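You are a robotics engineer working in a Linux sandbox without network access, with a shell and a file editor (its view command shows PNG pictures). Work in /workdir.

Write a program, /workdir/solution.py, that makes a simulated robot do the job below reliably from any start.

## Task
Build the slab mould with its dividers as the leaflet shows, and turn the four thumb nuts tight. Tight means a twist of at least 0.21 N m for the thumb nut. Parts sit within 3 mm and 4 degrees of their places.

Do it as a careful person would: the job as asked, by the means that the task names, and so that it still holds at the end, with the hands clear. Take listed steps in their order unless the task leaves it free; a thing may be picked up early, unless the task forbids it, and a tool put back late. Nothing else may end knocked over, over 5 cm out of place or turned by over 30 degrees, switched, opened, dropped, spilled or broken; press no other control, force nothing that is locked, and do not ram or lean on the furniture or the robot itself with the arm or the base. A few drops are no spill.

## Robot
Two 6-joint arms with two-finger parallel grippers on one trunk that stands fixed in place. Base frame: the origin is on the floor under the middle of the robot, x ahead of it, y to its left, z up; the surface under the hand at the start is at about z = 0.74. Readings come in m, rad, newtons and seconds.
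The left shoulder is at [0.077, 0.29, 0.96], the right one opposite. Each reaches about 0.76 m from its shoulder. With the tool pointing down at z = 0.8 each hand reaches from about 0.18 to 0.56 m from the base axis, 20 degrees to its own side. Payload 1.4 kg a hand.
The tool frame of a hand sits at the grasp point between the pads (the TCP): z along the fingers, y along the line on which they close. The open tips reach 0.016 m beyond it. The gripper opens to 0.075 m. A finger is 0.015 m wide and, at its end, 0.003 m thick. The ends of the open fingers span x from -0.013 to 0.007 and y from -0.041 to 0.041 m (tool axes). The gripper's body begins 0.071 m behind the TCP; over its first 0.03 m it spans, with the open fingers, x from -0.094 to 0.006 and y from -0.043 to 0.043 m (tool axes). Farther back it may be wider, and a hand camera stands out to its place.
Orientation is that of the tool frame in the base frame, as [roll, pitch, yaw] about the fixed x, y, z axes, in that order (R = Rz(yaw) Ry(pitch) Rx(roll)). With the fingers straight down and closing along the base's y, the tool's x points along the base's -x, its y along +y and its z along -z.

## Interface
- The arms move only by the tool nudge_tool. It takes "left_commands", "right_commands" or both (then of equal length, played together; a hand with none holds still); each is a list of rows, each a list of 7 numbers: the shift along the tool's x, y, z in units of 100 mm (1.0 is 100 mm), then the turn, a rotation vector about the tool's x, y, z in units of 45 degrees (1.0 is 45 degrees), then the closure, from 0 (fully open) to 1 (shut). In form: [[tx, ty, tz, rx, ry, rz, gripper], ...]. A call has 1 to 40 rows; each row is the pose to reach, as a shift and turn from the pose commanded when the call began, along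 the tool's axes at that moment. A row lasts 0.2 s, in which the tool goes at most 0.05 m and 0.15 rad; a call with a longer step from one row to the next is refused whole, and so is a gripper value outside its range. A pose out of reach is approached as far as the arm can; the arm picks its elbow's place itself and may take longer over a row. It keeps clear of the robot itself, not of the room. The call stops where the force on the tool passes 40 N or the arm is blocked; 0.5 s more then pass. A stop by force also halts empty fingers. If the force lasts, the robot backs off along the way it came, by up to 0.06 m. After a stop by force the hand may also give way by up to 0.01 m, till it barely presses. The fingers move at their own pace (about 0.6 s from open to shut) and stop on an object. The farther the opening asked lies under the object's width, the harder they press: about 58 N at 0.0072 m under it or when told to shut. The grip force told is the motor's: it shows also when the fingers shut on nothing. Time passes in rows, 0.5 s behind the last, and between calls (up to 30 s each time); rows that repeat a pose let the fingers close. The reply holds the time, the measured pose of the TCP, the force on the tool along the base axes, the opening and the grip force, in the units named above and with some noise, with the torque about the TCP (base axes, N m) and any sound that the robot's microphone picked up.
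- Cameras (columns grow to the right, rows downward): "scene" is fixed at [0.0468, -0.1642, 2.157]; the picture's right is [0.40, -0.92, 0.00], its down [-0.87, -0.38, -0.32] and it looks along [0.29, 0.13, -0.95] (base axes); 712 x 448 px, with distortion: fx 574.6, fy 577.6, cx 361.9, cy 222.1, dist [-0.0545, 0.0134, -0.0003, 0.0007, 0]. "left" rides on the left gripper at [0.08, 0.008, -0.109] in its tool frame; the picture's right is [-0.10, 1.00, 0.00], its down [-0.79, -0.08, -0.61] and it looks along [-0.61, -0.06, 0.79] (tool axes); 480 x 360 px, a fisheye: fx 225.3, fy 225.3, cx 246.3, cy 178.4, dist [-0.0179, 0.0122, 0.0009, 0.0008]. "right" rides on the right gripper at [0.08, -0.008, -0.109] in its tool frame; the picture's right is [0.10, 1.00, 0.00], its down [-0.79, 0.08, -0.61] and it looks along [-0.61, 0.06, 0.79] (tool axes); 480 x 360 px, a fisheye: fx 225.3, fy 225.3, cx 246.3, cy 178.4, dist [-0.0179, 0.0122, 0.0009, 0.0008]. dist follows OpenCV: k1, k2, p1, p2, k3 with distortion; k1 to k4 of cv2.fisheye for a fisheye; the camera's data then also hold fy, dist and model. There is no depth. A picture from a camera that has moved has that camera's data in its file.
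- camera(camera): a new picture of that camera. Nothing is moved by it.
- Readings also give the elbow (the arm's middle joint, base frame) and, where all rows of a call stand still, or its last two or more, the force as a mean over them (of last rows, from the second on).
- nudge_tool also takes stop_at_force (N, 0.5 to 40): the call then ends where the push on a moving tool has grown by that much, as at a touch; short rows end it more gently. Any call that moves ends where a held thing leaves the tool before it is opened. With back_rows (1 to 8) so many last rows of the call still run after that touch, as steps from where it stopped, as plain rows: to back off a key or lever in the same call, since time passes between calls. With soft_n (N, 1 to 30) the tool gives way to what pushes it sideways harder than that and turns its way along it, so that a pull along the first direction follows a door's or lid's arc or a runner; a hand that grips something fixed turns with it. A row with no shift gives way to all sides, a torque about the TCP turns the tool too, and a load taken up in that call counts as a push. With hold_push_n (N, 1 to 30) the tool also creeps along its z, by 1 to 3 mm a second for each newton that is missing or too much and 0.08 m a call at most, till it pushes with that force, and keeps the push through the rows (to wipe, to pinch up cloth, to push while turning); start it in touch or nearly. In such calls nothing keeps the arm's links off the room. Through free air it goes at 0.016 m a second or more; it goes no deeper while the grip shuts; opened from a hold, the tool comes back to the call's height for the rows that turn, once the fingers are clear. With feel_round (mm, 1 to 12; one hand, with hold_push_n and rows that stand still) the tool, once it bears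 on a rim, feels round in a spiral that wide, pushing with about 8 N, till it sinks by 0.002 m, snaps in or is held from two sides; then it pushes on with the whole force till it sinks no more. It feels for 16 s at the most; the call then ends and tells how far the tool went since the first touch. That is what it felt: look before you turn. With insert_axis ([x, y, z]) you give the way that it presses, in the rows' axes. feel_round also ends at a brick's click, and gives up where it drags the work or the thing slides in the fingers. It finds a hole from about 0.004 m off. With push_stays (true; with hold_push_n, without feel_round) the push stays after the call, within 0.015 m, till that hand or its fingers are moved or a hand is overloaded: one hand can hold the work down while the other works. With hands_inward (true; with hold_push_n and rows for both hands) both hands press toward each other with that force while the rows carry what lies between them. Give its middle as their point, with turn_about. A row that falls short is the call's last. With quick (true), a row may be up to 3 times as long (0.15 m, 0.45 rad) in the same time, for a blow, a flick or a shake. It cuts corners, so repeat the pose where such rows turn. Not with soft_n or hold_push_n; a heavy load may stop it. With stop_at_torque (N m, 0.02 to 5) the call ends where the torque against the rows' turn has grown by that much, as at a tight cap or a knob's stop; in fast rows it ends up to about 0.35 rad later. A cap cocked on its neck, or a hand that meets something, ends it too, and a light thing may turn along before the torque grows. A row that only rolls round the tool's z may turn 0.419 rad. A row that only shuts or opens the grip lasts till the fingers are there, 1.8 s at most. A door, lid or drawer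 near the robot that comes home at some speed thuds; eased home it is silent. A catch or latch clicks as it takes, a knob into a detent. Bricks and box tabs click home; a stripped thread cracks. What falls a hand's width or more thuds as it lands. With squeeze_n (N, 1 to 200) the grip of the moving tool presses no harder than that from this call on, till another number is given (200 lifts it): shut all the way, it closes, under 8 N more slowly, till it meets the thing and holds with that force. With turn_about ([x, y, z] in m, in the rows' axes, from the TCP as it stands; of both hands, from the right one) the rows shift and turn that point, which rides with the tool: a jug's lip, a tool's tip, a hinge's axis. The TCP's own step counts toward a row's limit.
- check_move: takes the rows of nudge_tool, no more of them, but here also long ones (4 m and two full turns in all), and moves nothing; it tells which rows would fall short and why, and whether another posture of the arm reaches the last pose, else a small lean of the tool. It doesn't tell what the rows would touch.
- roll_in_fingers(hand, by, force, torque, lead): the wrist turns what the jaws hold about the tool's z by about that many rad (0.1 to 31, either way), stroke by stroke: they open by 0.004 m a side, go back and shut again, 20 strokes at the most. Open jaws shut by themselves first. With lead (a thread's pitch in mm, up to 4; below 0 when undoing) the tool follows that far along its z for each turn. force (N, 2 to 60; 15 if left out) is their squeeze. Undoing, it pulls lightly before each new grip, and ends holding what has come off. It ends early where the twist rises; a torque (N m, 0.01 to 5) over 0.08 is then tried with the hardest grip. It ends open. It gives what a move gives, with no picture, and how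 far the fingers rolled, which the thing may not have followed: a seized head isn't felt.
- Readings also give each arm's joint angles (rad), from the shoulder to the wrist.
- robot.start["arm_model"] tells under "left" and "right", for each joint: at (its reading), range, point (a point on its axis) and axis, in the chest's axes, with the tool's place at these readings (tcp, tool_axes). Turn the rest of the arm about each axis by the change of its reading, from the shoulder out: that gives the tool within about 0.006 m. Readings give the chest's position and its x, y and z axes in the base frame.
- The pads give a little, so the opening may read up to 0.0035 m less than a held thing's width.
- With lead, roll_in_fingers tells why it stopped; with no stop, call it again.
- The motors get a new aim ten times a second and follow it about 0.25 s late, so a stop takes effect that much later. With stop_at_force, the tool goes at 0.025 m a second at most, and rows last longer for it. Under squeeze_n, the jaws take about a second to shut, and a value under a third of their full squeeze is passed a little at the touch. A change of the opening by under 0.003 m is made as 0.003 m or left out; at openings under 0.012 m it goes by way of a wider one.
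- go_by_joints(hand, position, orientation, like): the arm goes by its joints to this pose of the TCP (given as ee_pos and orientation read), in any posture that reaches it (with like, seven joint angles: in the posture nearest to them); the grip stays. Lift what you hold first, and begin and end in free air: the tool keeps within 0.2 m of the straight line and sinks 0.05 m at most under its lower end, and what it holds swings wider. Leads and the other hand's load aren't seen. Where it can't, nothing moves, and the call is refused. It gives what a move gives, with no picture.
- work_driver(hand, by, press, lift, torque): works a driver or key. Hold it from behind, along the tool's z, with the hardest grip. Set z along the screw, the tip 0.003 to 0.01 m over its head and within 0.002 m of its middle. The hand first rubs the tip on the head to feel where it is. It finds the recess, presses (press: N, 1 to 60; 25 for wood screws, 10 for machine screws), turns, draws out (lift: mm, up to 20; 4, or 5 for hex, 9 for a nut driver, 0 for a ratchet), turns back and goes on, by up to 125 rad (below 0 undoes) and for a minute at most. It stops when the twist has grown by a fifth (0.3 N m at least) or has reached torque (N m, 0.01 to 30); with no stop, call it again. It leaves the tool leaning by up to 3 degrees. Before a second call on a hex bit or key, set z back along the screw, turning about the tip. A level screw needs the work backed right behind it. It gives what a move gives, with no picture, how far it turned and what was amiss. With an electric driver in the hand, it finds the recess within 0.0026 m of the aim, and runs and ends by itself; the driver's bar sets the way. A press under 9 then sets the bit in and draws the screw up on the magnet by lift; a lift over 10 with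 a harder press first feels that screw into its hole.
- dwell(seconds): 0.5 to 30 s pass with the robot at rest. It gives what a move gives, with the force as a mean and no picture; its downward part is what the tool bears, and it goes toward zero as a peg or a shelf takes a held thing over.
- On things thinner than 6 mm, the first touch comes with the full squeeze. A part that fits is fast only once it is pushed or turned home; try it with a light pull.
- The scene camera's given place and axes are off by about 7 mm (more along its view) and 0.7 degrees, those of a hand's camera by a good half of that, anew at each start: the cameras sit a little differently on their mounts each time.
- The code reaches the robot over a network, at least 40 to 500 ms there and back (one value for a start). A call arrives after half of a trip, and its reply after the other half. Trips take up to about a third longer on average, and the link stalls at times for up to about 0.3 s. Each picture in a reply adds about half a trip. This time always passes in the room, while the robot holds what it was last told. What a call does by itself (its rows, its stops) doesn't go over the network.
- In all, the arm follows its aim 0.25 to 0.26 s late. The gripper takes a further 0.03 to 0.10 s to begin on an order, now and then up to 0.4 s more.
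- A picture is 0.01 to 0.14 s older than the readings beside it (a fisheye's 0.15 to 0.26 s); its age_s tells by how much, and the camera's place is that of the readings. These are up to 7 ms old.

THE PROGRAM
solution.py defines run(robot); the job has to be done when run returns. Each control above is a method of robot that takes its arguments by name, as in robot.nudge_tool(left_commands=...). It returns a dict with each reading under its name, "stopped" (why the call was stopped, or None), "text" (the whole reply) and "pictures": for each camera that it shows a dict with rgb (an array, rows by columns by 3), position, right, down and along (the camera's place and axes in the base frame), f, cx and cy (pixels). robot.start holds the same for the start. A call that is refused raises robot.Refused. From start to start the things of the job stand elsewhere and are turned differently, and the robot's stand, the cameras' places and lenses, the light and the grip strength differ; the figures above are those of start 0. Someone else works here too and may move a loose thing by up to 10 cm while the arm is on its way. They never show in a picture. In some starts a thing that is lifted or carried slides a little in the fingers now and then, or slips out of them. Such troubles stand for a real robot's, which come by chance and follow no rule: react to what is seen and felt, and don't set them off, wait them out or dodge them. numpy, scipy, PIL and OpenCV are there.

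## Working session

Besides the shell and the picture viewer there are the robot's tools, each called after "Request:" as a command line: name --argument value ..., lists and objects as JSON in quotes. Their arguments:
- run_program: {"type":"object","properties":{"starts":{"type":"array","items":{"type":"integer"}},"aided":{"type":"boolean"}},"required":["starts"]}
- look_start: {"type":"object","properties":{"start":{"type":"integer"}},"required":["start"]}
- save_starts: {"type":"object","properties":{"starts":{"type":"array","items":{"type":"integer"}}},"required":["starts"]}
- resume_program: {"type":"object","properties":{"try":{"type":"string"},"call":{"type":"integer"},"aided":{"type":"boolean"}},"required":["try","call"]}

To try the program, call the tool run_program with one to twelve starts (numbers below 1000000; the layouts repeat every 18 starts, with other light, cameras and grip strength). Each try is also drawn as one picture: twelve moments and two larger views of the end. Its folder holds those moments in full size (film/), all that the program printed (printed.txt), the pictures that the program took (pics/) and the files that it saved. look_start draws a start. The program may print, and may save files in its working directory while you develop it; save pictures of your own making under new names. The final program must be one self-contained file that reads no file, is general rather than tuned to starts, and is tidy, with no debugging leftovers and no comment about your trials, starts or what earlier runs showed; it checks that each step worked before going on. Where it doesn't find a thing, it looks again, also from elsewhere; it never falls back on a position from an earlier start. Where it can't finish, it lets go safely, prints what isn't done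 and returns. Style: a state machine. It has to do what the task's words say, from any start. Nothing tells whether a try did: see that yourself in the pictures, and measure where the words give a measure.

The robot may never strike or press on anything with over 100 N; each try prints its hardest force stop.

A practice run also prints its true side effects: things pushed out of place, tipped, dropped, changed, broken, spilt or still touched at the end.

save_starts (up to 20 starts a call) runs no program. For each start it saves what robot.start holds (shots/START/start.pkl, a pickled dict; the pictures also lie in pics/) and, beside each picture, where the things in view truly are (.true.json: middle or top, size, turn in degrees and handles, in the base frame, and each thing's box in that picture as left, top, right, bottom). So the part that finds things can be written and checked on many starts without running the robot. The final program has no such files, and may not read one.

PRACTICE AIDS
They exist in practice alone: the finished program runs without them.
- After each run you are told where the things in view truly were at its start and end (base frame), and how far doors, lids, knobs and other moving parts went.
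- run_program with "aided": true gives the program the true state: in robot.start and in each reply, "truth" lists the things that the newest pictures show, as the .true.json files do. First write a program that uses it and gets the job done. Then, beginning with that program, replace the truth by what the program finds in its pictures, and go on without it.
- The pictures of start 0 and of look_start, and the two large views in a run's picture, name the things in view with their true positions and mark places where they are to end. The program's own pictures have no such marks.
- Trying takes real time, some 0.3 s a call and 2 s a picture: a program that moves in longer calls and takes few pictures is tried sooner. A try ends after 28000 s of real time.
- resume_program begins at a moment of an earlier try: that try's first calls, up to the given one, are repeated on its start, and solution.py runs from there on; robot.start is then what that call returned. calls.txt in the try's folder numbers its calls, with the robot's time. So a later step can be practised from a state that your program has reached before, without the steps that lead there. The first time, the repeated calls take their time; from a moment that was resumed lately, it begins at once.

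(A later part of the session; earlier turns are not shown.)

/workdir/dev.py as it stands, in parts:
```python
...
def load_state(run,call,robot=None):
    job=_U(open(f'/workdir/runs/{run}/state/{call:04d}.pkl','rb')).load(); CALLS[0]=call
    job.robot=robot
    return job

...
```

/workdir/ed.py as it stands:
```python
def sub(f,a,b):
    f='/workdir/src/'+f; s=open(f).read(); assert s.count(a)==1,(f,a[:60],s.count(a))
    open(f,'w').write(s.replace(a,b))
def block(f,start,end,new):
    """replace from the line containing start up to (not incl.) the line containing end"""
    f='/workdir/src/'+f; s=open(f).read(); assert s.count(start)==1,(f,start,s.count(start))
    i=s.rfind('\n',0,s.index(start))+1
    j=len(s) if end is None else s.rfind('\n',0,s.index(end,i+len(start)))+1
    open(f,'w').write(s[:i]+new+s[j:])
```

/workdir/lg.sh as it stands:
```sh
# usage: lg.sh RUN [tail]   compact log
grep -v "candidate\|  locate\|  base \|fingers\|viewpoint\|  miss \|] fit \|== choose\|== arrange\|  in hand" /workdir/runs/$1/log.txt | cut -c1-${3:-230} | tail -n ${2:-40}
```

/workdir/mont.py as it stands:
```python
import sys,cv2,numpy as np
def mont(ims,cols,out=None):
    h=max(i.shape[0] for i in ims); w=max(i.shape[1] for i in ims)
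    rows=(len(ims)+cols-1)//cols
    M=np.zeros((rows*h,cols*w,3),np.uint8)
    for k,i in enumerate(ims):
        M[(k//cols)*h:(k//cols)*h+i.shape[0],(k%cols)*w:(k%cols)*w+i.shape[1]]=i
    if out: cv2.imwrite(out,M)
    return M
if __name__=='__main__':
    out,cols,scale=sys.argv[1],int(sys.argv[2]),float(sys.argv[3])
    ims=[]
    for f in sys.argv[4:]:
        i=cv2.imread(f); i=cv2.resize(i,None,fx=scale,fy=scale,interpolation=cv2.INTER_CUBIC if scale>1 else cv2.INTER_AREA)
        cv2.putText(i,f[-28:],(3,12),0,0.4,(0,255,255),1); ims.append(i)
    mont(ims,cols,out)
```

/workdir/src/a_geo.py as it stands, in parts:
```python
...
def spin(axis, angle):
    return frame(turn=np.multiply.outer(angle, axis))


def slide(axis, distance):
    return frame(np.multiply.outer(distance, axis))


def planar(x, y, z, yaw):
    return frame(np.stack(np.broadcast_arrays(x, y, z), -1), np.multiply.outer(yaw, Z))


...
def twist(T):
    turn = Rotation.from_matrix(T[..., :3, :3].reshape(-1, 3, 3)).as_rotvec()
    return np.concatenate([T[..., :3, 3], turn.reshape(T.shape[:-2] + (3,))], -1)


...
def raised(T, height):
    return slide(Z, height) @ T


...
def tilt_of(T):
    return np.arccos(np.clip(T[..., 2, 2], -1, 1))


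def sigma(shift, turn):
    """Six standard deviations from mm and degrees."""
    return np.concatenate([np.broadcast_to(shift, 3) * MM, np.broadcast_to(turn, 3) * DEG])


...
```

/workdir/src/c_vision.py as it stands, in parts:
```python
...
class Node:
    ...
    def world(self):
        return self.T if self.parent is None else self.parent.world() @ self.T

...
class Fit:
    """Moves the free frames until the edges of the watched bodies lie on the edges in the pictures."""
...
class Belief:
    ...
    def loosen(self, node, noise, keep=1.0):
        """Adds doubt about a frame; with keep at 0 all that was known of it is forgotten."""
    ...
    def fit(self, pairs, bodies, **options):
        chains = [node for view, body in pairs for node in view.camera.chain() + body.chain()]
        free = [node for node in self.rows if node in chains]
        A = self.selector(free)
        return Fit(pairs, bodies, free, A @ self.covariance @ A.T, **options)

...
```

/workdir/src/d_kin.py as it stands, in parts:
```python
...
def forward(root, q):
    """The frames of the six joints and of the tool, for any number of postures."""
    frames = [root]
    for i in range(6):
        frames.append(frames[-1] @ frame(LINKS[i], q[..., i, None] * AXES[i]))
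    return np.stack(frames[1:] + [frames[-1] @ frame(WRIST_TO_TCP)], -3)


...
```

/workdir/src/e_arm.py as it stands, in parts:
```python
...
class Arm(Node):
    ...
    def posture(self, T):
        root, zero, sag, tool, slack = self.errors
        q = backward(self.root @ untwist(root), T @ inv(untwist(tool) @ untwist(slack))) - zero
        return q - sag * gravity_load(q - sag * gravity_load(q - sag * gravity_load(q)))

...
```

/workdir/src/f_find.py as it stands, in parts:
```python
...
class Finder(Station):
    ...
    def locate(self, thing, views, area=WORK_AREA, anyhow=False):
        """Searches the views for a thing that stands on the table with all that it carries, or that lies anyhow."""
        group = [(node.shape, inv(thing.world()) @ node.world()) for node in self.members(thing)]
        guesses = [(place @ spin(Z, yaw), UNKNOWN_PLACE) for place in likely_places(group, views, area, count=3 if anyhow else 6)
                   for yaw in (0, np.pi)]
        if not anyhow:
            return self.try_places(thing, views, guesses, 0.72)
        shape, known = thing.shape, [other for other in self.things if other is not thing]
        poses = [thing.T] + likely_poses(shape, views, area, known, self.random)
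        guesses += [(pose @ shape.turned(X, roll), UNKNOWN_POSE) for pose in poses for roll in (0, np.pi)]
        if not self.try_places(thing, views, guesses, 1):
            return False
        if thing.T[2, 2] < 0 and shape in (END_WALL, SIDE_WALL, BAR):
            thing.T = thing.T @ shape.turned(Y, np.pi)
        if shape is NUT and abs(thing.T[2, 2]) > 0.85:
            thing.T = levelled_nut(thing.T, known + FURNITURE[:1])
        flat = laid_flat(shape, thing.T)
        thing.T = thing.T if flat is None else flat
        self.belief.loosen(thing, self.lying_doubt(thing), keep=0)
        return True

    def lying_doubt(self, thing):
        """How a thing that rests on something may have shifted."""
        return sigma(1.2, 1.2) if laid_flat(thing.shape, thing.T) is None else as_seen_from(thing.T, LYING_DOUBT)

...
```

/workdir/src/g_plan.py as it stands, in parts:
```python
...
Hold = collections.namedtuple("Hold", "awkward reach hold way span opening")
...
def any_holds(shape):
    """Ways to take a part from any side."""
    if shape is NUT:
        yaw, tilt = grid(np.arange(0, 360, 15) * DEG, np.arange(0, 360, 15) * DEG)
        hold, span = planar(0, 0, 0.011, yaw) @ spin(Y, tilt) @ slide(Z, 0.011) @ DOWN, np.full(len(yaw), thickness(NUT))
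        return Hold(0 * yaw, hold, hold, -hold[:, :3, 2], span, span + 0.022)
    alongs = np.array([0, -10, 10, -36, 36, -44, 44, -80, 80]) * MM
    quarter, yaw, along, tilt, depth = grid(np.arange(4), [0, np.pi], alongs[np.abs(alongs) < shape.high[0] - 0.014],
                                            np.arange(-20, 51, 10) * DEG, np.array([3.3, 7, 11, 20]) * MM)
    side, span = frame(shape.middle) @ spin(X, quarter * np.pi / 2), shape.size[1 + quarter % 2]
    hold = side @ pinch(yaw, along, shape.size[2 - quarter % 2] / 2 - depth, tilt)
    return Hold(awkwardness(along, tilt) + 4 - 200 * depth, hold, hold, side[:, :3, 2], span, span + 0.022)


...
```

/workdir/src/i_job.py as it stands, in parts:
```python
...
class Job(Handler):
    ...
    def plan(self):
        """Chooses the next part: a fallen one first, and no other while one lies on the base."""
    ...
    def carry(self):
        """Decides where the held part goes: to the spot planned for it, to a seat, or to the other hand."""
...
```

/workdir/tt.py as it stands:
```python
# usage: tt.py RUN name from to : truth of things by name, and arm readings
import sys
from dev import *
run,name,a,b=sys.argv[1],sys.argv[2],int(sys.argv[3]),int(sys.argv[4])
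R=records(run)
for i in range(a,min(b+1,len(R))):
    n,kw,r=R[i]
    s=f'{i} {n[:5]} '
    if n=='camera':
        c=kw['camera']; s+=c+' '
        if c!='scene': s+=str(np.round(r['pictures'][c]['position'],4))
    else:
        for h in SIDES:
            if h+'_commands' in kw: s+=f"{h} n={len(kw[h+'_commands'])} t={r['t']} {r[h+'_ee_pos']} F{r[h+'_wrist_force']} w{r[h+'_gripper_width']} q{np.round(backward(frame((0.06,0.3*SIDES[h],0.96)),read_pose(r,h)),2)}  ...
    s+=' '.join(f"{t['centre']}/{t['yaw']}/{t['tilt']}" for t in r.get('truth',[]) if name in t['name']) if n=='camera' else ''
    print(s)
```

```bash
cd /workdir && export OMP_NUM_THREADS=1 OPENBLAS_NUM_THREADS=1; python - <<'E'
from ed import *
sub('g_plan.py','hold, span = planar(0, 0, 0.011, yaw) @ spin(Y, tilt) @ slide(Z, 0.011) @ DOWN,','hold, span = planar(*NUT_HEAD, yaw) @ spin(Y, tilt) @ slide(Z, 0.0135) @ DOWN,')
sub('g_plan.py','return Hold(0 * yaw, hold, hold,','return Hold(np.sin(tilt) ** 2, hold, hold,')
E
cat > t37.py <<'E'
# offline: pick and carry decision from a checkpoint
from dev import *
job=load_state(sys.argv[1],int(sys.argv[2])); job.missing=[]; job.goal=None
print(job.plan()); g=job.grasp; a=g.arm; print(g.cost,a.hand,(twist(g.hold)/sigma(1,1)).round())
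T=raised(g.thing.world()@g.reach,0.07); a.q=a.posture(T); a.aim=forward(a.root,a.q)[6]; a.T=T; a.width=a.span=g.span
g.thing.parent,g.thing.T,a.held=a,inv(g.hold),g.thing
t0=time.time(); print(job.carry(),time.time()-t0); g=job.grasp
if g: print(g.cost,g.arm.hand,(twist(g.place)/sigma(1,1)).round(),round(tilt_of(g.place)/DEG),(twist(g.hold)/sigma(1,1)).round())
E
python t37.py 019_start22 35
```

```text
pick
0.679414776350108 left [ -3.   2.  -2.  20.  -5. 149.]
pass_on 0.8239142894744873
9.730248557842323 right [446. -73. 926.  94. -21.  22.] 95 [  2.   3.  21. 139.  80. -37.]
```

Request:
resume_program --try "runs/018_start22" --call 28 --aided true

```text
start 22: the program ran to its end; ended at 220 s after 79 calls; force stops 0; side effects: none; picture: runs/020_start22/film.png
truly, at the start (base frame, m): slab mould base middle [0.508, -0.059, 0.784], turned -91.0 degrees; grooved end wall middle [0.585, 0.187, 0.762], turned -94.0 degrees; side wall middle [0.408, -0.376, 0.768], turned -69.0 degrees; long divider middle [0.492, -0.345, 0.768], turned -69.0 degrees; clamp bar middle [0.669, -0.335, 0.746], turned -64.0 degrees; grooved end wall middle [0.776, 0.237, 0.762], turned 177.0 degrees; side wall middle [0.45, -0.361, 0.768], turned -69.0 degrees; long divider middle [0.534, -0.329, 0.768], turned -69.0 degrees; clamp bar middle [0.728, -0.05, 0.746], turned -90.0 degrees; short divider middle [0.471, 0.27, 0.768], turned -1.0 degrees; short divider middle [0.47, 0.23, 0.768], turned -1.0 degrees; short divider middle [0.469, 0.19, 0.768], turned -1.0 degrees; short divider middle [0.468, 0.15, 0.768], turned -1.0 degrees; thumb nut middle [0.369, -0.091, 0.748], turned -23.0 degrees; thumb nut middle [0.36, 0.03, 0.748], turned 46.0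 degrees; thumb nut middle [0.368, -0.199, 0.748], turned 166.0 degrees
truly, at the end (base frame, m): slab mould base middle [0.508, -0.06, 0.784], turned -90.0 degrees; grooved end wall middle [0.585, 0.187, 0.762], turned -94.0 degrees; side wall middle [0.408, -0.376, 0.768], turned -69.0 degrees; long divider middle [0.492, -0.345, 0.768], turned -69.0 degrees; clamp bar middle [0.669, -0.335, 0.746], turned -64.0 degrees; grooved end wall middle [0.776, 0.237, 0.762], turned 177.0 degrees; side wall middle [0.45, -0.361, 0.768], turned -69.0 degrees; long divider middle [0.534, -0.329, 0.768], turned -69.0 degrees; clamp bar middle [0.728, -0.05, 0.746], turned -90.0 degrees; short divider middle [0.471, 0.27, 0.768], turned -1.0 degrees; short divider middle [0.47, 0.23, 0.768], turned -1.0 degrees; short divider middle [0.469, 0.19, 0.768], turned -1.0 degrees; short divider middle [0.468, 0.15, 0.768], turned -1.0 degrees; thumb nut middle [0.369, -0.091, 0.748], turned -23.0 degrees; thumb nut middle [0.386, 0.001, 0.748], turned 33.0 degrees; thumb nut middle [0.368, -0.199, 0.748], turned 166.0 degrees
pick: Singular matrix
pick: Singular matrix
pick: Singular matrix
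pick: Singular matrix
pick: Singular matrix
pick: Singular matrix
pick: Singular matrix
pick: Singular matrix
pick: Singular matrix
pick: Singular matrix
pick: Singular matrix
pick: Singular matrix
Not done: 2 x end wall not fitted, 2 x side wall not fitted, 2 x long divider not fitted, 4 x short divider not fitted, 2 x clamp bar not fitted, 4 x thumb nut not fitted, 4 x thumb nut not tight
```

```bash
cd /workdir && python - <<'E'
from ed import *
sub('f_find.py','self.belief.loosen(thing, self.lying_doubt(thing), keep=0)','self.belief.loosen(thing, self.lying_doubt(thing) + sigma(0.1, 0.1), keep=0)')
sub('c_vision.py','return Fit(pairs, bodies, free, A @ self.covariance @ A.T, **options)','return Fit(pairs, bodies, free, A @ self.covariance @ A.T + 1e-11 * np.eye(len(A)), **options)')
E
```

```text
(no output)
```

Request:
resume_program --try "runs/018_start22" --call 28 --aided true

```text
start 22: the program ran to its end; ended at 293 s after 136 calls; force stops 0; side effects: none; picture: runs/021_start22/film.png
truly, at the start (base frame, m): slab mould base middle [0.508, -0.059, 0.784], turned -91.0 degrees; grooved end wall middle [0.585, 0.187, 0.762], turned -94.0 degrees; side wall middle [0.408, -0.376, 0.768], turned -69.0 degrees; long divider middle [0.492, -0.345, 0.768], turned -69.0 degrees; clamp bar middle [0.669, -0.335, 0.746], turned -64.0 degrees; grooved end wall middle [0.776, 0.237, 0.762], turned 177.0 degrees; side wall middle [0.45, -0.361, 0.768], turned -69.0 degrees; long divider middle [0.534, -0.329, 0.768], turned -69.0 degrees; clamp bar middle [0.728, -0.05, 0.746], turned -90.0 degrees; short divider middle [0.471, 0.27, 0.768], turned -1.0 degrees; short divider middle [0.47, 0.23, 0.768], turned -1.0 degrees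; short divider middle [0.469, 0.19, 0.768], turned -1.0 degrees; short divider middle [0.468, 0.15, 0.768], turned -1.0 degrees; thumb nut middle [0.369, -0.091, 0.748], turned -23.0 degrees; thumb nut middle [0.36, 0.03, 0.748], turned 46.0 degrees; thumb nut middle [0.368, -0.199, 0.748], turned 166.0 degrees
truly, at the end (base frame, m): slab mould base middle [0.427, -0.025, 0.784], turned -90.0 degrees; grooved end wall middle [0.428, 0.084, 0.778], turned 0.0 degrees; side wall middle [0.408, -0.376, 0.768], turned -69.0 degrees; long divider middle [0.492, -0.345, 0.768], turned -69.0 degrees; clamp bar middle [0.669, -0.335, 0.746], turned -64.0 degrees; grooved end wall middle [0.776, 0.237, 0.762], turned 177.0 degrees; side wall middle [0.45, -0.361, 0.768], turned -69.0 degrees; long divider middle [0.534, -0.329, 0.768], turned -69.0 degrees; clamp bar middle [0.728, -0.05, 0.746], turned -90.0 degrees; short divider middle [0.471, 0.27, 0.768], turned -1.0 degrees; short divider middle [0.47, 0.23, 0.768], turned -1.0 degrees; short divider middle [0.469, 0.19, 0.768], turned -1.0 degrees; short divider middle [0.468, 0.15, 0.768], turned -1.0 degrees; thumb nut middle [0.548, -0.247, 0.748], turned -139.0 degrees; thumb nut middle [0.368, -0.199, 0.748], turned 166.0 degrees; thumb nut middle [0.679, -0.059, 0.748], turned -77.0 degrees
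```

```bash
cd /workdir && export OMP_NUM_THREADS=1 OPENBLAS_NUM_THREADS=1; bash lg.sh 021_start22 60 170 | head -40; python tt.py 021_start22 'thumb nut' 36 100 | grep camer | awk 'NR%3==0' | cut -c1-200
```

```text
[28] == find t 58.0
[35] == plan t 72.6
[35] == pick t 72.6
[35] grasp thumb nut [0.386 0.001 0.756] left cost 0.5 along -3 tilt 165 lean 0 to [0.386 0.001 0.816] True
[41] gripped [26.7]
[43] == carry t 85.9
[43] == pass_on t 85.9
[43] hand-over right cost 10.6 [ 348. -149.  935.  101.   12.  -22.] along -2 tilt 30
[51] gripped [26.7]
[55] == carry t 114.3
[55] == put_down t 114.3
[64] == plan t 128.9
[64] == pick t 128.9
[64] grasp thumb nut [ 0.497 -0.103  0.756] right cost 0.8 along -1 tilt 15 lean 0 to [ 0.368 -0.141  0.74 ] False
[70] gripped [26.6]
[72] == carry t 140.8
[72] == put_down t 140.8
[76] nudge_tool t: 149.4 | left_ee_pos: [0.322, 0.3281, 0.986] | left_orientation: [-3.122, -0.001, -3.129] | left_wrist_force: [1.1, -0.3, -0.2] | left_ft_torque: [-0.02
[80]   poor [('rack', 1.0)]
[80] goal base [ 0.509 -0.061] 89 [ 0.424 -0.021] 90
[80] == pick t 153.2
[80] grasp thumb nut [ 0.368 -0.091  0.74 ] right cost 1.0 along -1 tilt 5 lean 0 to [ 0.361 -0.413  0.74 ] False
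[84]   poor [('short divider', 0.99)]
[87] gripped [26.6]
[89]   poor [('short divider', 0.97)]
[89] == carry t 167.0
[89] == put_down t 167.0
[94] nudge_tool t: 176.1 | left_ee_pos: [0.3219, 0.328, 0.9859] | left_orientation: [-3.122, -0.001, -3.129] | left_wrist_force: [-0.7, -0.6, -0.3] | left_ft_torque: [-0.
[98] goal base [ 0.508 -0.061] 89 [ 0.424 -0.021] 90
[98] == pick t 179.7
[98] grasp thumb nut [ 0.369 -0.142  0.74 ] right cost 0.9 along 0 tilt 15 lean 0 to [ 0.548 -0.248  0.74 ] False
[104] gripped [26.1]
[106] == carry t 192.9
[106] == put_down t 192.9
[108]   poor [('rack', 0.32)]
[115]   poor [('rack', 0.31), ('side wall', 1.0)]
[115] == find t 206.0
[122] goal base [ 0.508 -0.061] 89 [ 0.424 -0.021] 90
[129]   poor [('rack', 0.5)]
[131]   poor [('rack', 1.0)]
40 camer right [ 0.438  -0.1913  0.8828][0.369, -0.091, 0.748]/-23.0/0 [0.498, -0.102, 0.764]/57.0/0 [0.368, -0.199, 0.748]/166.0/0
52 camer right [ 0.2908 -0.0652  0.8903][0.369, -0.091, 0.748]/-23.0/0 [0.371, -0.142, 0.748]/-46.0/0 [0.368, -0.199, 0.748]/166.0/0
61 camer right [ 0.2774 -0.1003  0.9291][0.369, -0.089, 0.816]/-22.0/0 [0.371, -0.142, 0.748]/-46.0/0 [0.368, -0.199, 0.748]/166.0/0
72 camer right [ 0.3757 -0.2452  0.8818][0.365, -0.412, 0.748]/-15.0/0 [0.371, -0.142, 0.748]/-46.0/0 [0.368, -0.199, 0.748]/166.0/0
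80 camer right [ 0.4383 -0.2549  0.872 ][0.365, -0.412, 0.748]/-15.0/0 [0.549, -0.244, 0.78]/-138.0/0 [0.368, -0.199, 0.748]/166.0/0
92 camer right [ 0.3831 -0.2881  0.9694][0.365, -0.412, 0.748]/-15.0/0 [0.548, -0.247, 0.748]/-139.0/0 [0.368, -0.199, 0.748]/166.0/0
98 camer left [0.3485 0.1084 0.9321][0.365, -0.412, 0.748]/-15.0/0 [0.548, -0.247, 0.748]/-139.0/0 [0.368, -0.199, 0.748]/166.0/0
```

```bash
cd /workdir; ls; wc -l src/*; cat solution.py; cat dry.sh; ls runs | tail -20
```

```text
K.pkl
__pycache__
build.py
cal0.pkl
cal1.pkl
cal2.pkl
cam.py
dev.py
dims.py
dry.sh
ed.py
fake.py
ft.py
lay.py
lg.sh
lib.py
mont.py
old
pairs.pkl
pics
plot.py
rk.py
runs
shots
solution.py
src
src_v1
src_v2
start0
t1.py
t10.py
t11.py
t12.py
t13.py
t14.py
t15.py
t16.py
t17.py
t18.py
t19.py
t2.py
t20.py
t21.py
t22.py
t23.py
t24.py
t25.py
t26.py
t27.py
t28.py
t29.py
t3.py
t30.py
t31.py
t32.py
t33.py
t34.py
t35.py
t36.py
t37.py
t4.py
t5.py
t6.py
t7.py
t8.py
t9.py
tex.py
tr.py
tri.py
tt.py
v
   113 src/a_geo.py
   166 src/b_shapes.py
   341 src/c_vision.py
   101 src/d_kin.py
   341 src/e_arm.py
   284 src/f_find.py
   415 src/g_plan.py
   365 src/h_hand.py
   273 src/i_job.py
  2399 total
import sys
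sys.path.insert(0,'/workdir')
from dev import *
def prep(j): j.chance=0
def run(robot):
    go(robot,resume=('018_start22',28),prep=prep,stop=lambda j:len(j.empty_seats(END_WALL))<2)
export OMP_NUM_THREADS=1 OPENBLAS_NUM_THREADS=1; (python3 t15.py 0 1 2 3 4 5 6 7 8 > v/d0.txt 2>&1 & python3 t15.py 9 10 11 12 13 14 15 16 17 > v/d1.txt 2>&1; wait); tail -n 12 v/d0.txt v/d1.txt
015_start5
015_start6
015_start7
015_start8
015_start9
016_start0
016_start15
016_start2
016_start5
017_start14
017_start16
017_start2
017_start5
018_start16
018_start17
018_start22
018_start26
019_start22
020_start22
021_start22
```

```bash
cd /workdir; cat src/a_geo.py src/b_shapes.py src/d_kin.py
```

```text
import collections
import contextlib
import functools
import itertools

import cv2
import numpy as np
from scipy import ndimage
from scipy.optimize import linear_sum_assignment
from scipy.spatial.transform import Rotation

MM = 1e-3
DEG = np.pi / 180
TABLE = 0.74
X, Y, Z = np.eye(3)
DOWN = np.diag([-1.0, 1, -1, 1])


class Trouble(Exception):
    """A step has not worked."""


# ---------------------------------------------------------------- rigid motions (single or stacked)

def norm(v):
    return np.linalg.norm(v, axis=-1)


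def unit(v):
    v = np.asarray(v, float)
    return v / np.maximum(norm(v)[..., None], 1e-12)


def ramp(value, low, high):
    return np.clip((value - low) / (high - low), 0, 1)


def wrap(angle, period=2 * np.pi):
    return (angle + period / 2) % period - period / 2


def grid(*axes):
    """Every combination of the values, as one flat array for each axis."""
    return [values.ravel() for values in np.meshgrid(*axes, indexing="ij")]


def frame(shift=(0, 0, 0), turn=(0, 0, 0)):
    shift, turn = np.broadcast_arrays(np.asarray(shift, float), np.asarray(turn, float))
    T = np.zeros(shift.shape[:-1] + (4, 4))
    T[..., :3, :3] = Rotation.from_rotvec(turn.reshape(-1, 3).copy()).as_matrix().reshape(turn.shape + (3,))
    T[..., :3, 3], T[..., 3, 3] = shift, 1
    return T


def spin(axis, angle):
    return frame(turn=np.multiply.outer(angle, axis))


def slide(axis, distance):
    return frame(np.multiply.outer(distance, axis))


def planar(x, y, z, yaw):
    return frame(np.stack(np.broadcast_arrays(x, y, z), -1), np.multiply.outer(yaw, Z))


def inv(T):
    out = T.copy()
    out[..., :3, :3] = np.swapaxes(T[..., :3, :3], -1, -2)
    out[..., :3, 3] = -np.einsum("...ji,...j->...i", T[..., :3, :3], T[..., :3, 3])
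    return out


def apply(T, points):
    points = np.asarray(points, float)
    if points.ndim == 1:
        return T[..., :3, :3] @ points + T[..., :3, 3]
    return points @ np.swapaxes(T[..., :3, :3], -1, -2) + T[..., None, :3, 3]


def twist(T):
    turn = Rotation.from_matrix(T[..., :3, :3].reshape(-1, 3, 3)).as_rotvec()
    return np.concatenate([T[..., :3, 3], turn.reshape(T.shape[:-2] + (3,))], -1)


def untwist(v):
    return frame(v[..., :3], v[..., 3:])


def between(A, B, share):
    return A @ untwist(np.multiply.outer(share, twist(inv(A) @ B)))


def raised(T, height):
    return slide(Z, height) @ T


def yaw_of(T):
    return np.arctan2(T[..., 1, 0], T[..., 0, 0])


def tilt_of(T):
    return np.arccos(np.clip(T[..., 2, 2], -1, 1))


def sigma(shift, turn):
    """Six standard deviations from mm and degrees."""
    return np.concatenate([np.broadcast_to(shift, 3) * MM, np.broadcast_to(turn, 3) * DEG])


def as_seen_from(T, doubt):
    """Six standard deviations in the axes of a frame that is turned by T."""
    return np.sqrt(doubt.reshape(2, 3) ** 2 @ T[:3, :3] ** 2).ravel()
# ---------------------------------------------------------------- the kit (drawn in mm)

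PLATE, HEIGHT, STUD_TOP, BAR_HEIGHT, NUT_HEIGHT = 16, 45, 89, 12, 16
THREAD_START, NUT_SEAT = 79, 73
STUDS = [(x, y) for x in (-112, 112) for y in (-74, 74)]
CHAMFER = 2
NUT_HEAD = 11 * MM * Z


def circle(radius, x=0.0, y=0.0, n=20):
    return [(x + radius * np.cos(a), y + radius * np.sin(a)) for a in np.arange(n) * 2 * np.pi / n]


def box_gap(points, low, high):
    outside = np.maximum(low - points, points - high)
    return norm(np.maximum(outside, 0)) + np.minimum(outside.max(-1), 0)


class Shape:
    """Points along a thing's edges with the normals of the faces that meet there, and boxes that fill it."""

    def __init__(self, name, colour="", boxes=()):
        self.name, self.colour = name, colour
        self.points, self.tangent, self.face_a, self.face_b = (np.zeros((0, 3)) for _ in range(4))
        self.boxes = np.zeros((0, 2, 3))
        for box in boxes:
            self.box(*box)

    def edge(self, p, q, a, b, step=3.0):
        p, q = np.array(p, float), np.array(q, float)
        n = max(1, int(norm(q - p) / step + 0.13))
        self.points = np.vstack([self.points, (p + np.outer((np.arange(n) + 0.5) / n, q - p)) * MM])
        self.tangent = np.vstack([self.tangent, np.tile(unit(q - p), (n, 1))])
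        self.face_a = np.vstack([self.face_a, np.tile(unit(a), (n, 1))])
        self.face_b = np.vstack([self.face_b, np.tile(unit(b), (n, 1))])

    def prism(self, outline, u, v, w, low, high, rims=True, uprights=True):
        """The outline runs anticlockwise in the axes u, v; it is drawn out along w."""
        corners = [a * u + b * v for a, b in outline]
        sides = list(zip(corners, corners[1:] + corners[:1]))
        out = [unit(((q - p) @ v) * u - ((q - p) @ u) * v) for p, q in sides]
        for i, (p, q) in enumerate(sides):
            if rims:
                self.edge(p + low * w, q + low * w, out[i], -w)
                self.edge(p + high * w, q + high * w, out[i], w)
            if uprights and out[i - 1] @ (q - p) < 0:
                self.edge(p + low * w, p + high * w, out[i - 1], out[i])

    def hole(self, x, y, top):
        ring = [np.array([a, b, top - 1.7]) for a, b in circle(3.3, x, y, 12)]
        for p, q in zip(ring, ring[1:] + ring[:1]):
            self.edge(p, q, Z + 0.45 * unit(np.cross(Z, q - p)), Z - 0.45 * unit(np.cross(Z, q - p)))

    def box(self, x0, x1, y0, y1, z0, z1):
        self.boxes = np.vstack([self.boxes, [np.sort([[x0, y0, z0], [x1, y1, z1]], axis=0) * MM]])
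        self.low, self.high = self.boxes[:, 0].min(0), self.boxes[:, 1].max(0)
        self.middle, self.size = (self.low + self.high) / 2, self.high - self.low

    def block(self, x, y, z0, z1):
        self.prism([(-x, -y), (x, -y), (x, y), (-x, y)], X, Y, Z, z0, z1)
        self.box(-x, x, -y, y, z0, z1)
        return self

    def filling(self, step):
        """Points that fill the box round the thing."""
        return np.stack(grid(*(np.linspace(a, b, int((b - a) / step) + 2) for a, b in zip(self.low, self.high))), 1)

    def turned(self, axis, angle):
        """A turn about the thing's middle."""
        return frame(self.middle) @ spin(axis, angle) @ frame(-self.middle)

    def core(self):
        """Points spread through the thing's material."""
        counts = np.ceil(self.size / max(norm(self.size) / 18, 0.005))
        points = self.low + self.size * np.stack(grid(*((np.arange(n) + 0.5) / n for n in counts)), 1)
        return points[box_gap(points[:, None], self.boxes[:, 0], self.boxes[:, 1]).min(1) < 0]

    def skin(self):
        """Patches that cover the box round the thing: their middles, and their normals times their areas."""
        counts, patches = np.ceil(self.size / max(norm(self.size) / 13, 0.008)), []
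        for axis, sign in itertools.product(np.eye(3), (-1, 1)):
            shares = np.stack(grid(*([(sign + 1) / 2] if on else (np.arange(n) + 0.5) / n for n, on in zip(counts, axis))), 1)
            area = self.size.prod() / (self.size @ axis) / len(shares)
            patches += [(point, sign * area * axis) for point in self.low + self.size * shares]
        return np.swapaxes(patches, 0, 1)


def make_base():
    shape = Shape("base", "green", [(-128, 128, -92, 92, 0, PLATE)]).block(131, 95, 2, 14.4)
    for x, y in STUDS:
        shape.box(x - 3, x + 3, y - 3, y + 3, PLATE, STUD_TOP)
    return shape


def make_end_wall():
    half, face, back = 88, 11.5, 6.7
    shape = Shape("end wall", "yellow", [(-half, half, -face, back, 0, HEIGHT)])
    grooves = ((74, 4.3), (24, 2.3), (-24, 2.3), (-74, 4.3))
    for c in (0, CHAMFER):
        outline = [(-half, -face), (half, -face), (half, face)]
        for x, w in grooves:
            outline += [(x + w + c, face), (x + w + c, back), (x - w - c, back), (x - w - c, face)]
        shape.prism(outline + [(-half, face)], X, Y, Z, CHAMFER - c, HEIGHT - CHAMFER + c, rims=c > 0, uprights=c == 0)
    cuts = [half] + [x + s * w for x, w in grooves for s in (1, -1)] + [-half]
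    for a, b in zip(cuts[::2], cuts[1::2]):
        shape.box(a, b, back, face, 0, HEIGHT)
    for x in (-74, 74):
        shape.hole(x, -2.5, HEIGHT)
    return shape


def make_divider(name, colour, half, slots, slots_up):
    def level(z):
        return z if slots_up else HEIGHT - z

    shape = Shape(name, colour, [(-half, half, -2, 2, level(0), level(22))])
    cuts = [half] + [x + s * 2.3 for x in slots for s in (1, -1)] + [-half]
    for a, b in zip(cuts[::2], cuts[1::2]):
        shape.box(a, b, -2, 2, level(22), level(HEIGHT))
    outline = [(-half, 0), (half, 0), (half, HEIGHT)]
    for a, b in zip(cuts[1:-1:2], cuts[2::2]):
        outline += [(a + CHAMFER, HEIGHT), (a, HEIGHT - CHAMFER), (a, 22), (b, 22), (b, HEIGHT - CHAMFER), (b - CHAMFER, HEIGHT)]
    outline = [(x, level(z)) for x, z in outline + [(-half, HEIGHT)]]
    shape.prism(outline if slots_up else outline[::-1], X, Z, Y, -2, 2)
    return shape


def make_bar():
    shape = Shape("clamp bar", "brown").block(124, 9, 0, BAR_HEIGHT)
    for x in (-112, 112):
        shape.hole(x, 0, BAR_HEIGHT)
    return shape


def make_nut():
    shape = Shape("thumb nut", "black", [(-a, a, -b, b, 0, NUT_HEIGHT) for a, b in ((12.5, 5), (5, 12.5), (9.5, 9.5))])
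    shape.prism(circle(14.2, n=28), X, Y, Z, 6, NUT_HEIGHT)
    return shape


def make_rack(x, y):
    shape = Shape("rack", "brown", [(-x, x, -y, y, 0, 6), (-x, 16 - x, -y, y, 6, 18), (x - 16, x, -y, y, 6, 18)])
    outline = [(-x, 0), (x, 0), (x, 18), (x - 16, 18), (x - 16, 6), (16 - x, 6), (16 - x, 18), (-x, 18)]
    shape.prism(outline, X, Z, Y, -y, y)
    return shape


BASE, END_WALL, BAR, NUT = make_base(), make_end_wall(), make_bar(), make_nut()
SIDE_WALL = Shape("side wall", "yellow").block(102.5, 4, 0, HEIGHT)
LONG_DIVIDER = make_divider("long divider", "blue", 102.5, (60, 20, -20, -60), True)
SHORT_DIVIDER = make_divider("short divider", "pink", 69.5, (24, -24), False)
STUD = Shape("stud", boxes=[(-3, 3, -3, 3, PLATE, STUD_TOP)])
LONG_RACK, SHORT_RACK = make_rack(48, 83.5), make_rack(56, 76)
RACK_LOADS = {LONG_RACK: [(SIDE_WALL, -67.5), (SIDE_WALL, -22.5), (LONG_DIVIDER, 22.5), (LONG_DIVIDER, 67.5)],
              SHORT_RACK: [(SHORT_DIVIDER, y) for y in (-60, -20, 20, 60)]}

# The places of the parts on the base, in the leaflet's order.
SEATS = {shape: [planar(x * MM, y * MM, z * MM, yaw * DEG) for x, y, z, yaw in seats] for shape, seats in (
    (END_WALL, [(109.5, 0, PLATE, 90), (-109.5, 0, PLATE, -90)]),
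    (SIDE_WALL, [(0, y, PLATE, 0) for y in (74, -74)]),
    (LONG_DIVIDER, [(0, y, PLATE, 0) for y in (24, -24)]),
    (SHORT_DIVIDER, [(x, 0, PLATE, 90) for x in (60, 20, -20, -60)]),
    (BAR, [(0, y, PLATE + HEIGHT, 0) for y in (74, -74)]),
    (NUT, [(x, y, NUT_SEAT, 0) for x, y in STUDS]))}
# ---------------------------------------------------------------- the arms' geometry

SIDES = {"left": 1, "right": -1}
SHOULDER, UPPER_ARM, FOREARM, WRIST_LINK = 0.02, 0.264, 0.2523, 0.074
WRIST_TO_TCP = np.array([0.044, 0, 0.1664])
LINKS = np.array([[0, 0, 0], [SHOULDER, 0, 0], [0, 0, UPPER_ARM], [0, 0, FOREARM], [0, 0, WRIST_LINK], [0, 0, 0]])
AXES = np.array([Z, Y, Y, Y, -X, Z])
# Swivel, shoulder, elbow (0 when straight), wrist pitch, wrist lean and roll.
JOINT_LOW = np.array([-2.0, -1.5, 0.16, -1.29, -1.53, -2.055])
JOINT_HIGH = np.array([2.0, 2.05, 2.8, 1.772, 1.53, 2.055])
WIDEST = 0.075


def forward(root, q):
    """The frames of the six joints and of the tool, for any number of postures."""
    frames = [root]
    for i in range(6):
        frames.append(frames[-1] @ frame(LINKS[i], q[..., i, None] * AXES[i]))
    return np.stack(frames[1:] + [frames[-1] @ frame(WRIST_TO_TCP)], -3)


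def backward(root, T):
    """The posture for each tool pose; beyond reach the elbow angle goes below zero."""
    T = inv(root) @ T
    R = T[..., :3, :3]
    wrist = T[..., :3, 3] - R @ WRIST_TO_TCP
    swivel = np.arctan2(wrist[..., 1], wrist[..., 0])
    c, s = np.cos(swivel)[..., None], np.sin(swivel)[..., None]
    out, side, up = c * R[..., 0, :] + s * R[..., 1, :], c * R[..., 1, :] - s * R[..., 0, :], R[..., 2, :]
    pitch = np.arctan2(out[..., 2], -up[..., 2])
    u = np.hypot(wrist[..., 0], wrist[..., 1]) - SHOULDER - WRIST_LINK * np.sin(pitch)
    v = wrist[..., 2] + WRIST_LINK * np.cos(pitch)
    cosine = (u * u + v * v - UPPER_ARM ** 2 - FOREARM ** 2) / (2 * UPPER_ARM * FOREARM)
    bend = np.arccos(np.clip(cosine, -1, 1)) - np.sqrt(2 * np.clip(cosine - 1, 0, 2))
    shoulder = np.arctan2(u, v) - np.arctan2(FOREARM * np.sin(bend), UPPER_ARM + FOREARM * np.cos(bend))
    ahead = -np.cos(pitch)[..., None] * out - np.sin(pitch)[..., None] * up
    return np.stack([swivel, shoulder, bend, np.pi - pitch - shoulder - bend,
                     np.arcsin(np.clip(side[..., 2], -1, 1)), np.arctan2(-ahead[..., 1], ahead[..., 0])], -1)


def leeway(q):
    """How far a posture is from the nearest joint limit; a centimetre of spare reach counts as 0.1 rad."""
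    spare = np.minimum(q - JOINT_LOW, JOINT_HIGH - q)
    spare[..., 2] = np.minimum(0.645 * (q[..., 2] * np.abs(q[..., 2]) - JOINT_LOW[2] ** 2), JOINT_HIGH[2] - q[..., 2])
    return spare.min(-1)


def within_limits(q):
    """The nearest posture that the joints allow; an arm that is too straight bends without turning the tool."""
    return np.clip(q + np.maximum(JOINT_LOW - q, 0)[..., 2:3] * [0, -0.5, 1, -0.5, 0, 0], JOINT_LOW, JOINT_HIGH)


def gravity_load(q):
    """Roughly the torque that the arm's own weight puts on each joint."""
    upper, fore, wrist = np.moveaxis(np.sin(np.cumsum(q[..., 1:4], -1)), -1, 0)
    lean = -0.67 * np.sin(q[..., 4]) * np.cos(q[..., 1:4].sum(-1))
    pitch = wrist * (0.94 + 0.67 * np.cos(q[..., 4]))
    return np.stack([0 * upper, 9.6 * upper + 5.4 * fore + pitch, 5.4 * fore + pitch, pitch, lean, 0 * upper], -1)


# A finger from its tip upward: height along the tool, far edge, thickness. Its near edge is straight.
FINGER = np.array([(16, -5.5, 2.2), (11, -9.3, 2.4), (5.8, -13, 3.2), (-2.6, -20.8, 4.7), (-13.5, -30.3, 6.6),
                   (-24, -39.5, 10.7), (-34.4, -48.5, 15), (-44, -57, 19), (-54, -66, 22.8), (-70, -80, 22.8)])
FINGER_FACE = np.array([(x, thick, z) for z, far, thick in FINGER
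                        for x in np.linspace(far, min(8.3, 18 - 0.8 * z), 3 + int(-far / 11))]) * MM
# The rest of the arm as boxes, with the frame that carries each.
LIMBS = [(6, Shape("gripper", boxes=[(-94, 8, -46, 46, -101, -71)])),
         (6, Shape("wrist", boxes=[(-80, -8, -36, 36, -200, -101)])),
         (6, Shape("camera", boxes=[(64, 106, -26, 26, -138, -97)])),
         (6, Shape("stalk", boxes=[(-8, 70, -10, 10, -135, -108)])),
         (3, Shape("wrist link", boxes=[(-58, 58, -58, 58, -50, 110)])),
         (2, Shape("forearm", boxes=[(-75, 35, -40, 40, -40, 250)])),
         (1, Shape("upper arm", boxes=[(-40, 40, -45, 45, 0, 264)]))]
LIMB_POINTS = [shape.filling(0.02 if link == 6 else 0.05) for link, shape in LIMBS]


def make_finger(side):
    """The edges of a finger that the hand's own camera sees."""
    shape = Shape("finger", "black")
    outer = np.array([(8.02, 2.18, 10.93), (8.22, 6.46, -13.47), (8.66, 22.8, -54.12)]) * [1, side, 1]
    inner = np.array([(-5.44, 0, 15.63), (-13.03, -0.29, 5.79), (-20.79, 0.03, -2.63), (-48.47, 1.81, -34.41)]) * [1, side, 1]
    for p, q in zip(outer, outer[1:]):
        shape.edge(p, q, X, (-0.8, side, 0.6), 2.0)
    for p, q in zip(inner, inner[1:]):
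        shape.edge(p, q, (0.1, -side, 0), (-1, 0, 0.6), 2.0)
    return shape


FINGER_EDGES = {side: make_finger(side) for side in (-1, 1)}


def finger_points(side, narrow, wide, layers=2):
    """Points through the space that a finger takes up at openings from narrow to wide."""
    return np.linspace(FINGER_FACE * [1, 0, 1] + Y * narrow / 2, FINGER_FACE + Y * wide / 2, layers).reshape(-1, 3) * [1, side, 1]


@functools.cache
def finger_shape(width):
    """Both fingers as boxes, at an opening in mm."""
    return Shape("fingers", boxes=[(far, 8.3, side * width / 2, side * (width / 2 + thick), z, tip)
                                   for (tip, _, _), (z, far, thick) in zip(FINGER, FINGER[1:]) for side in (-1, 1)])
```

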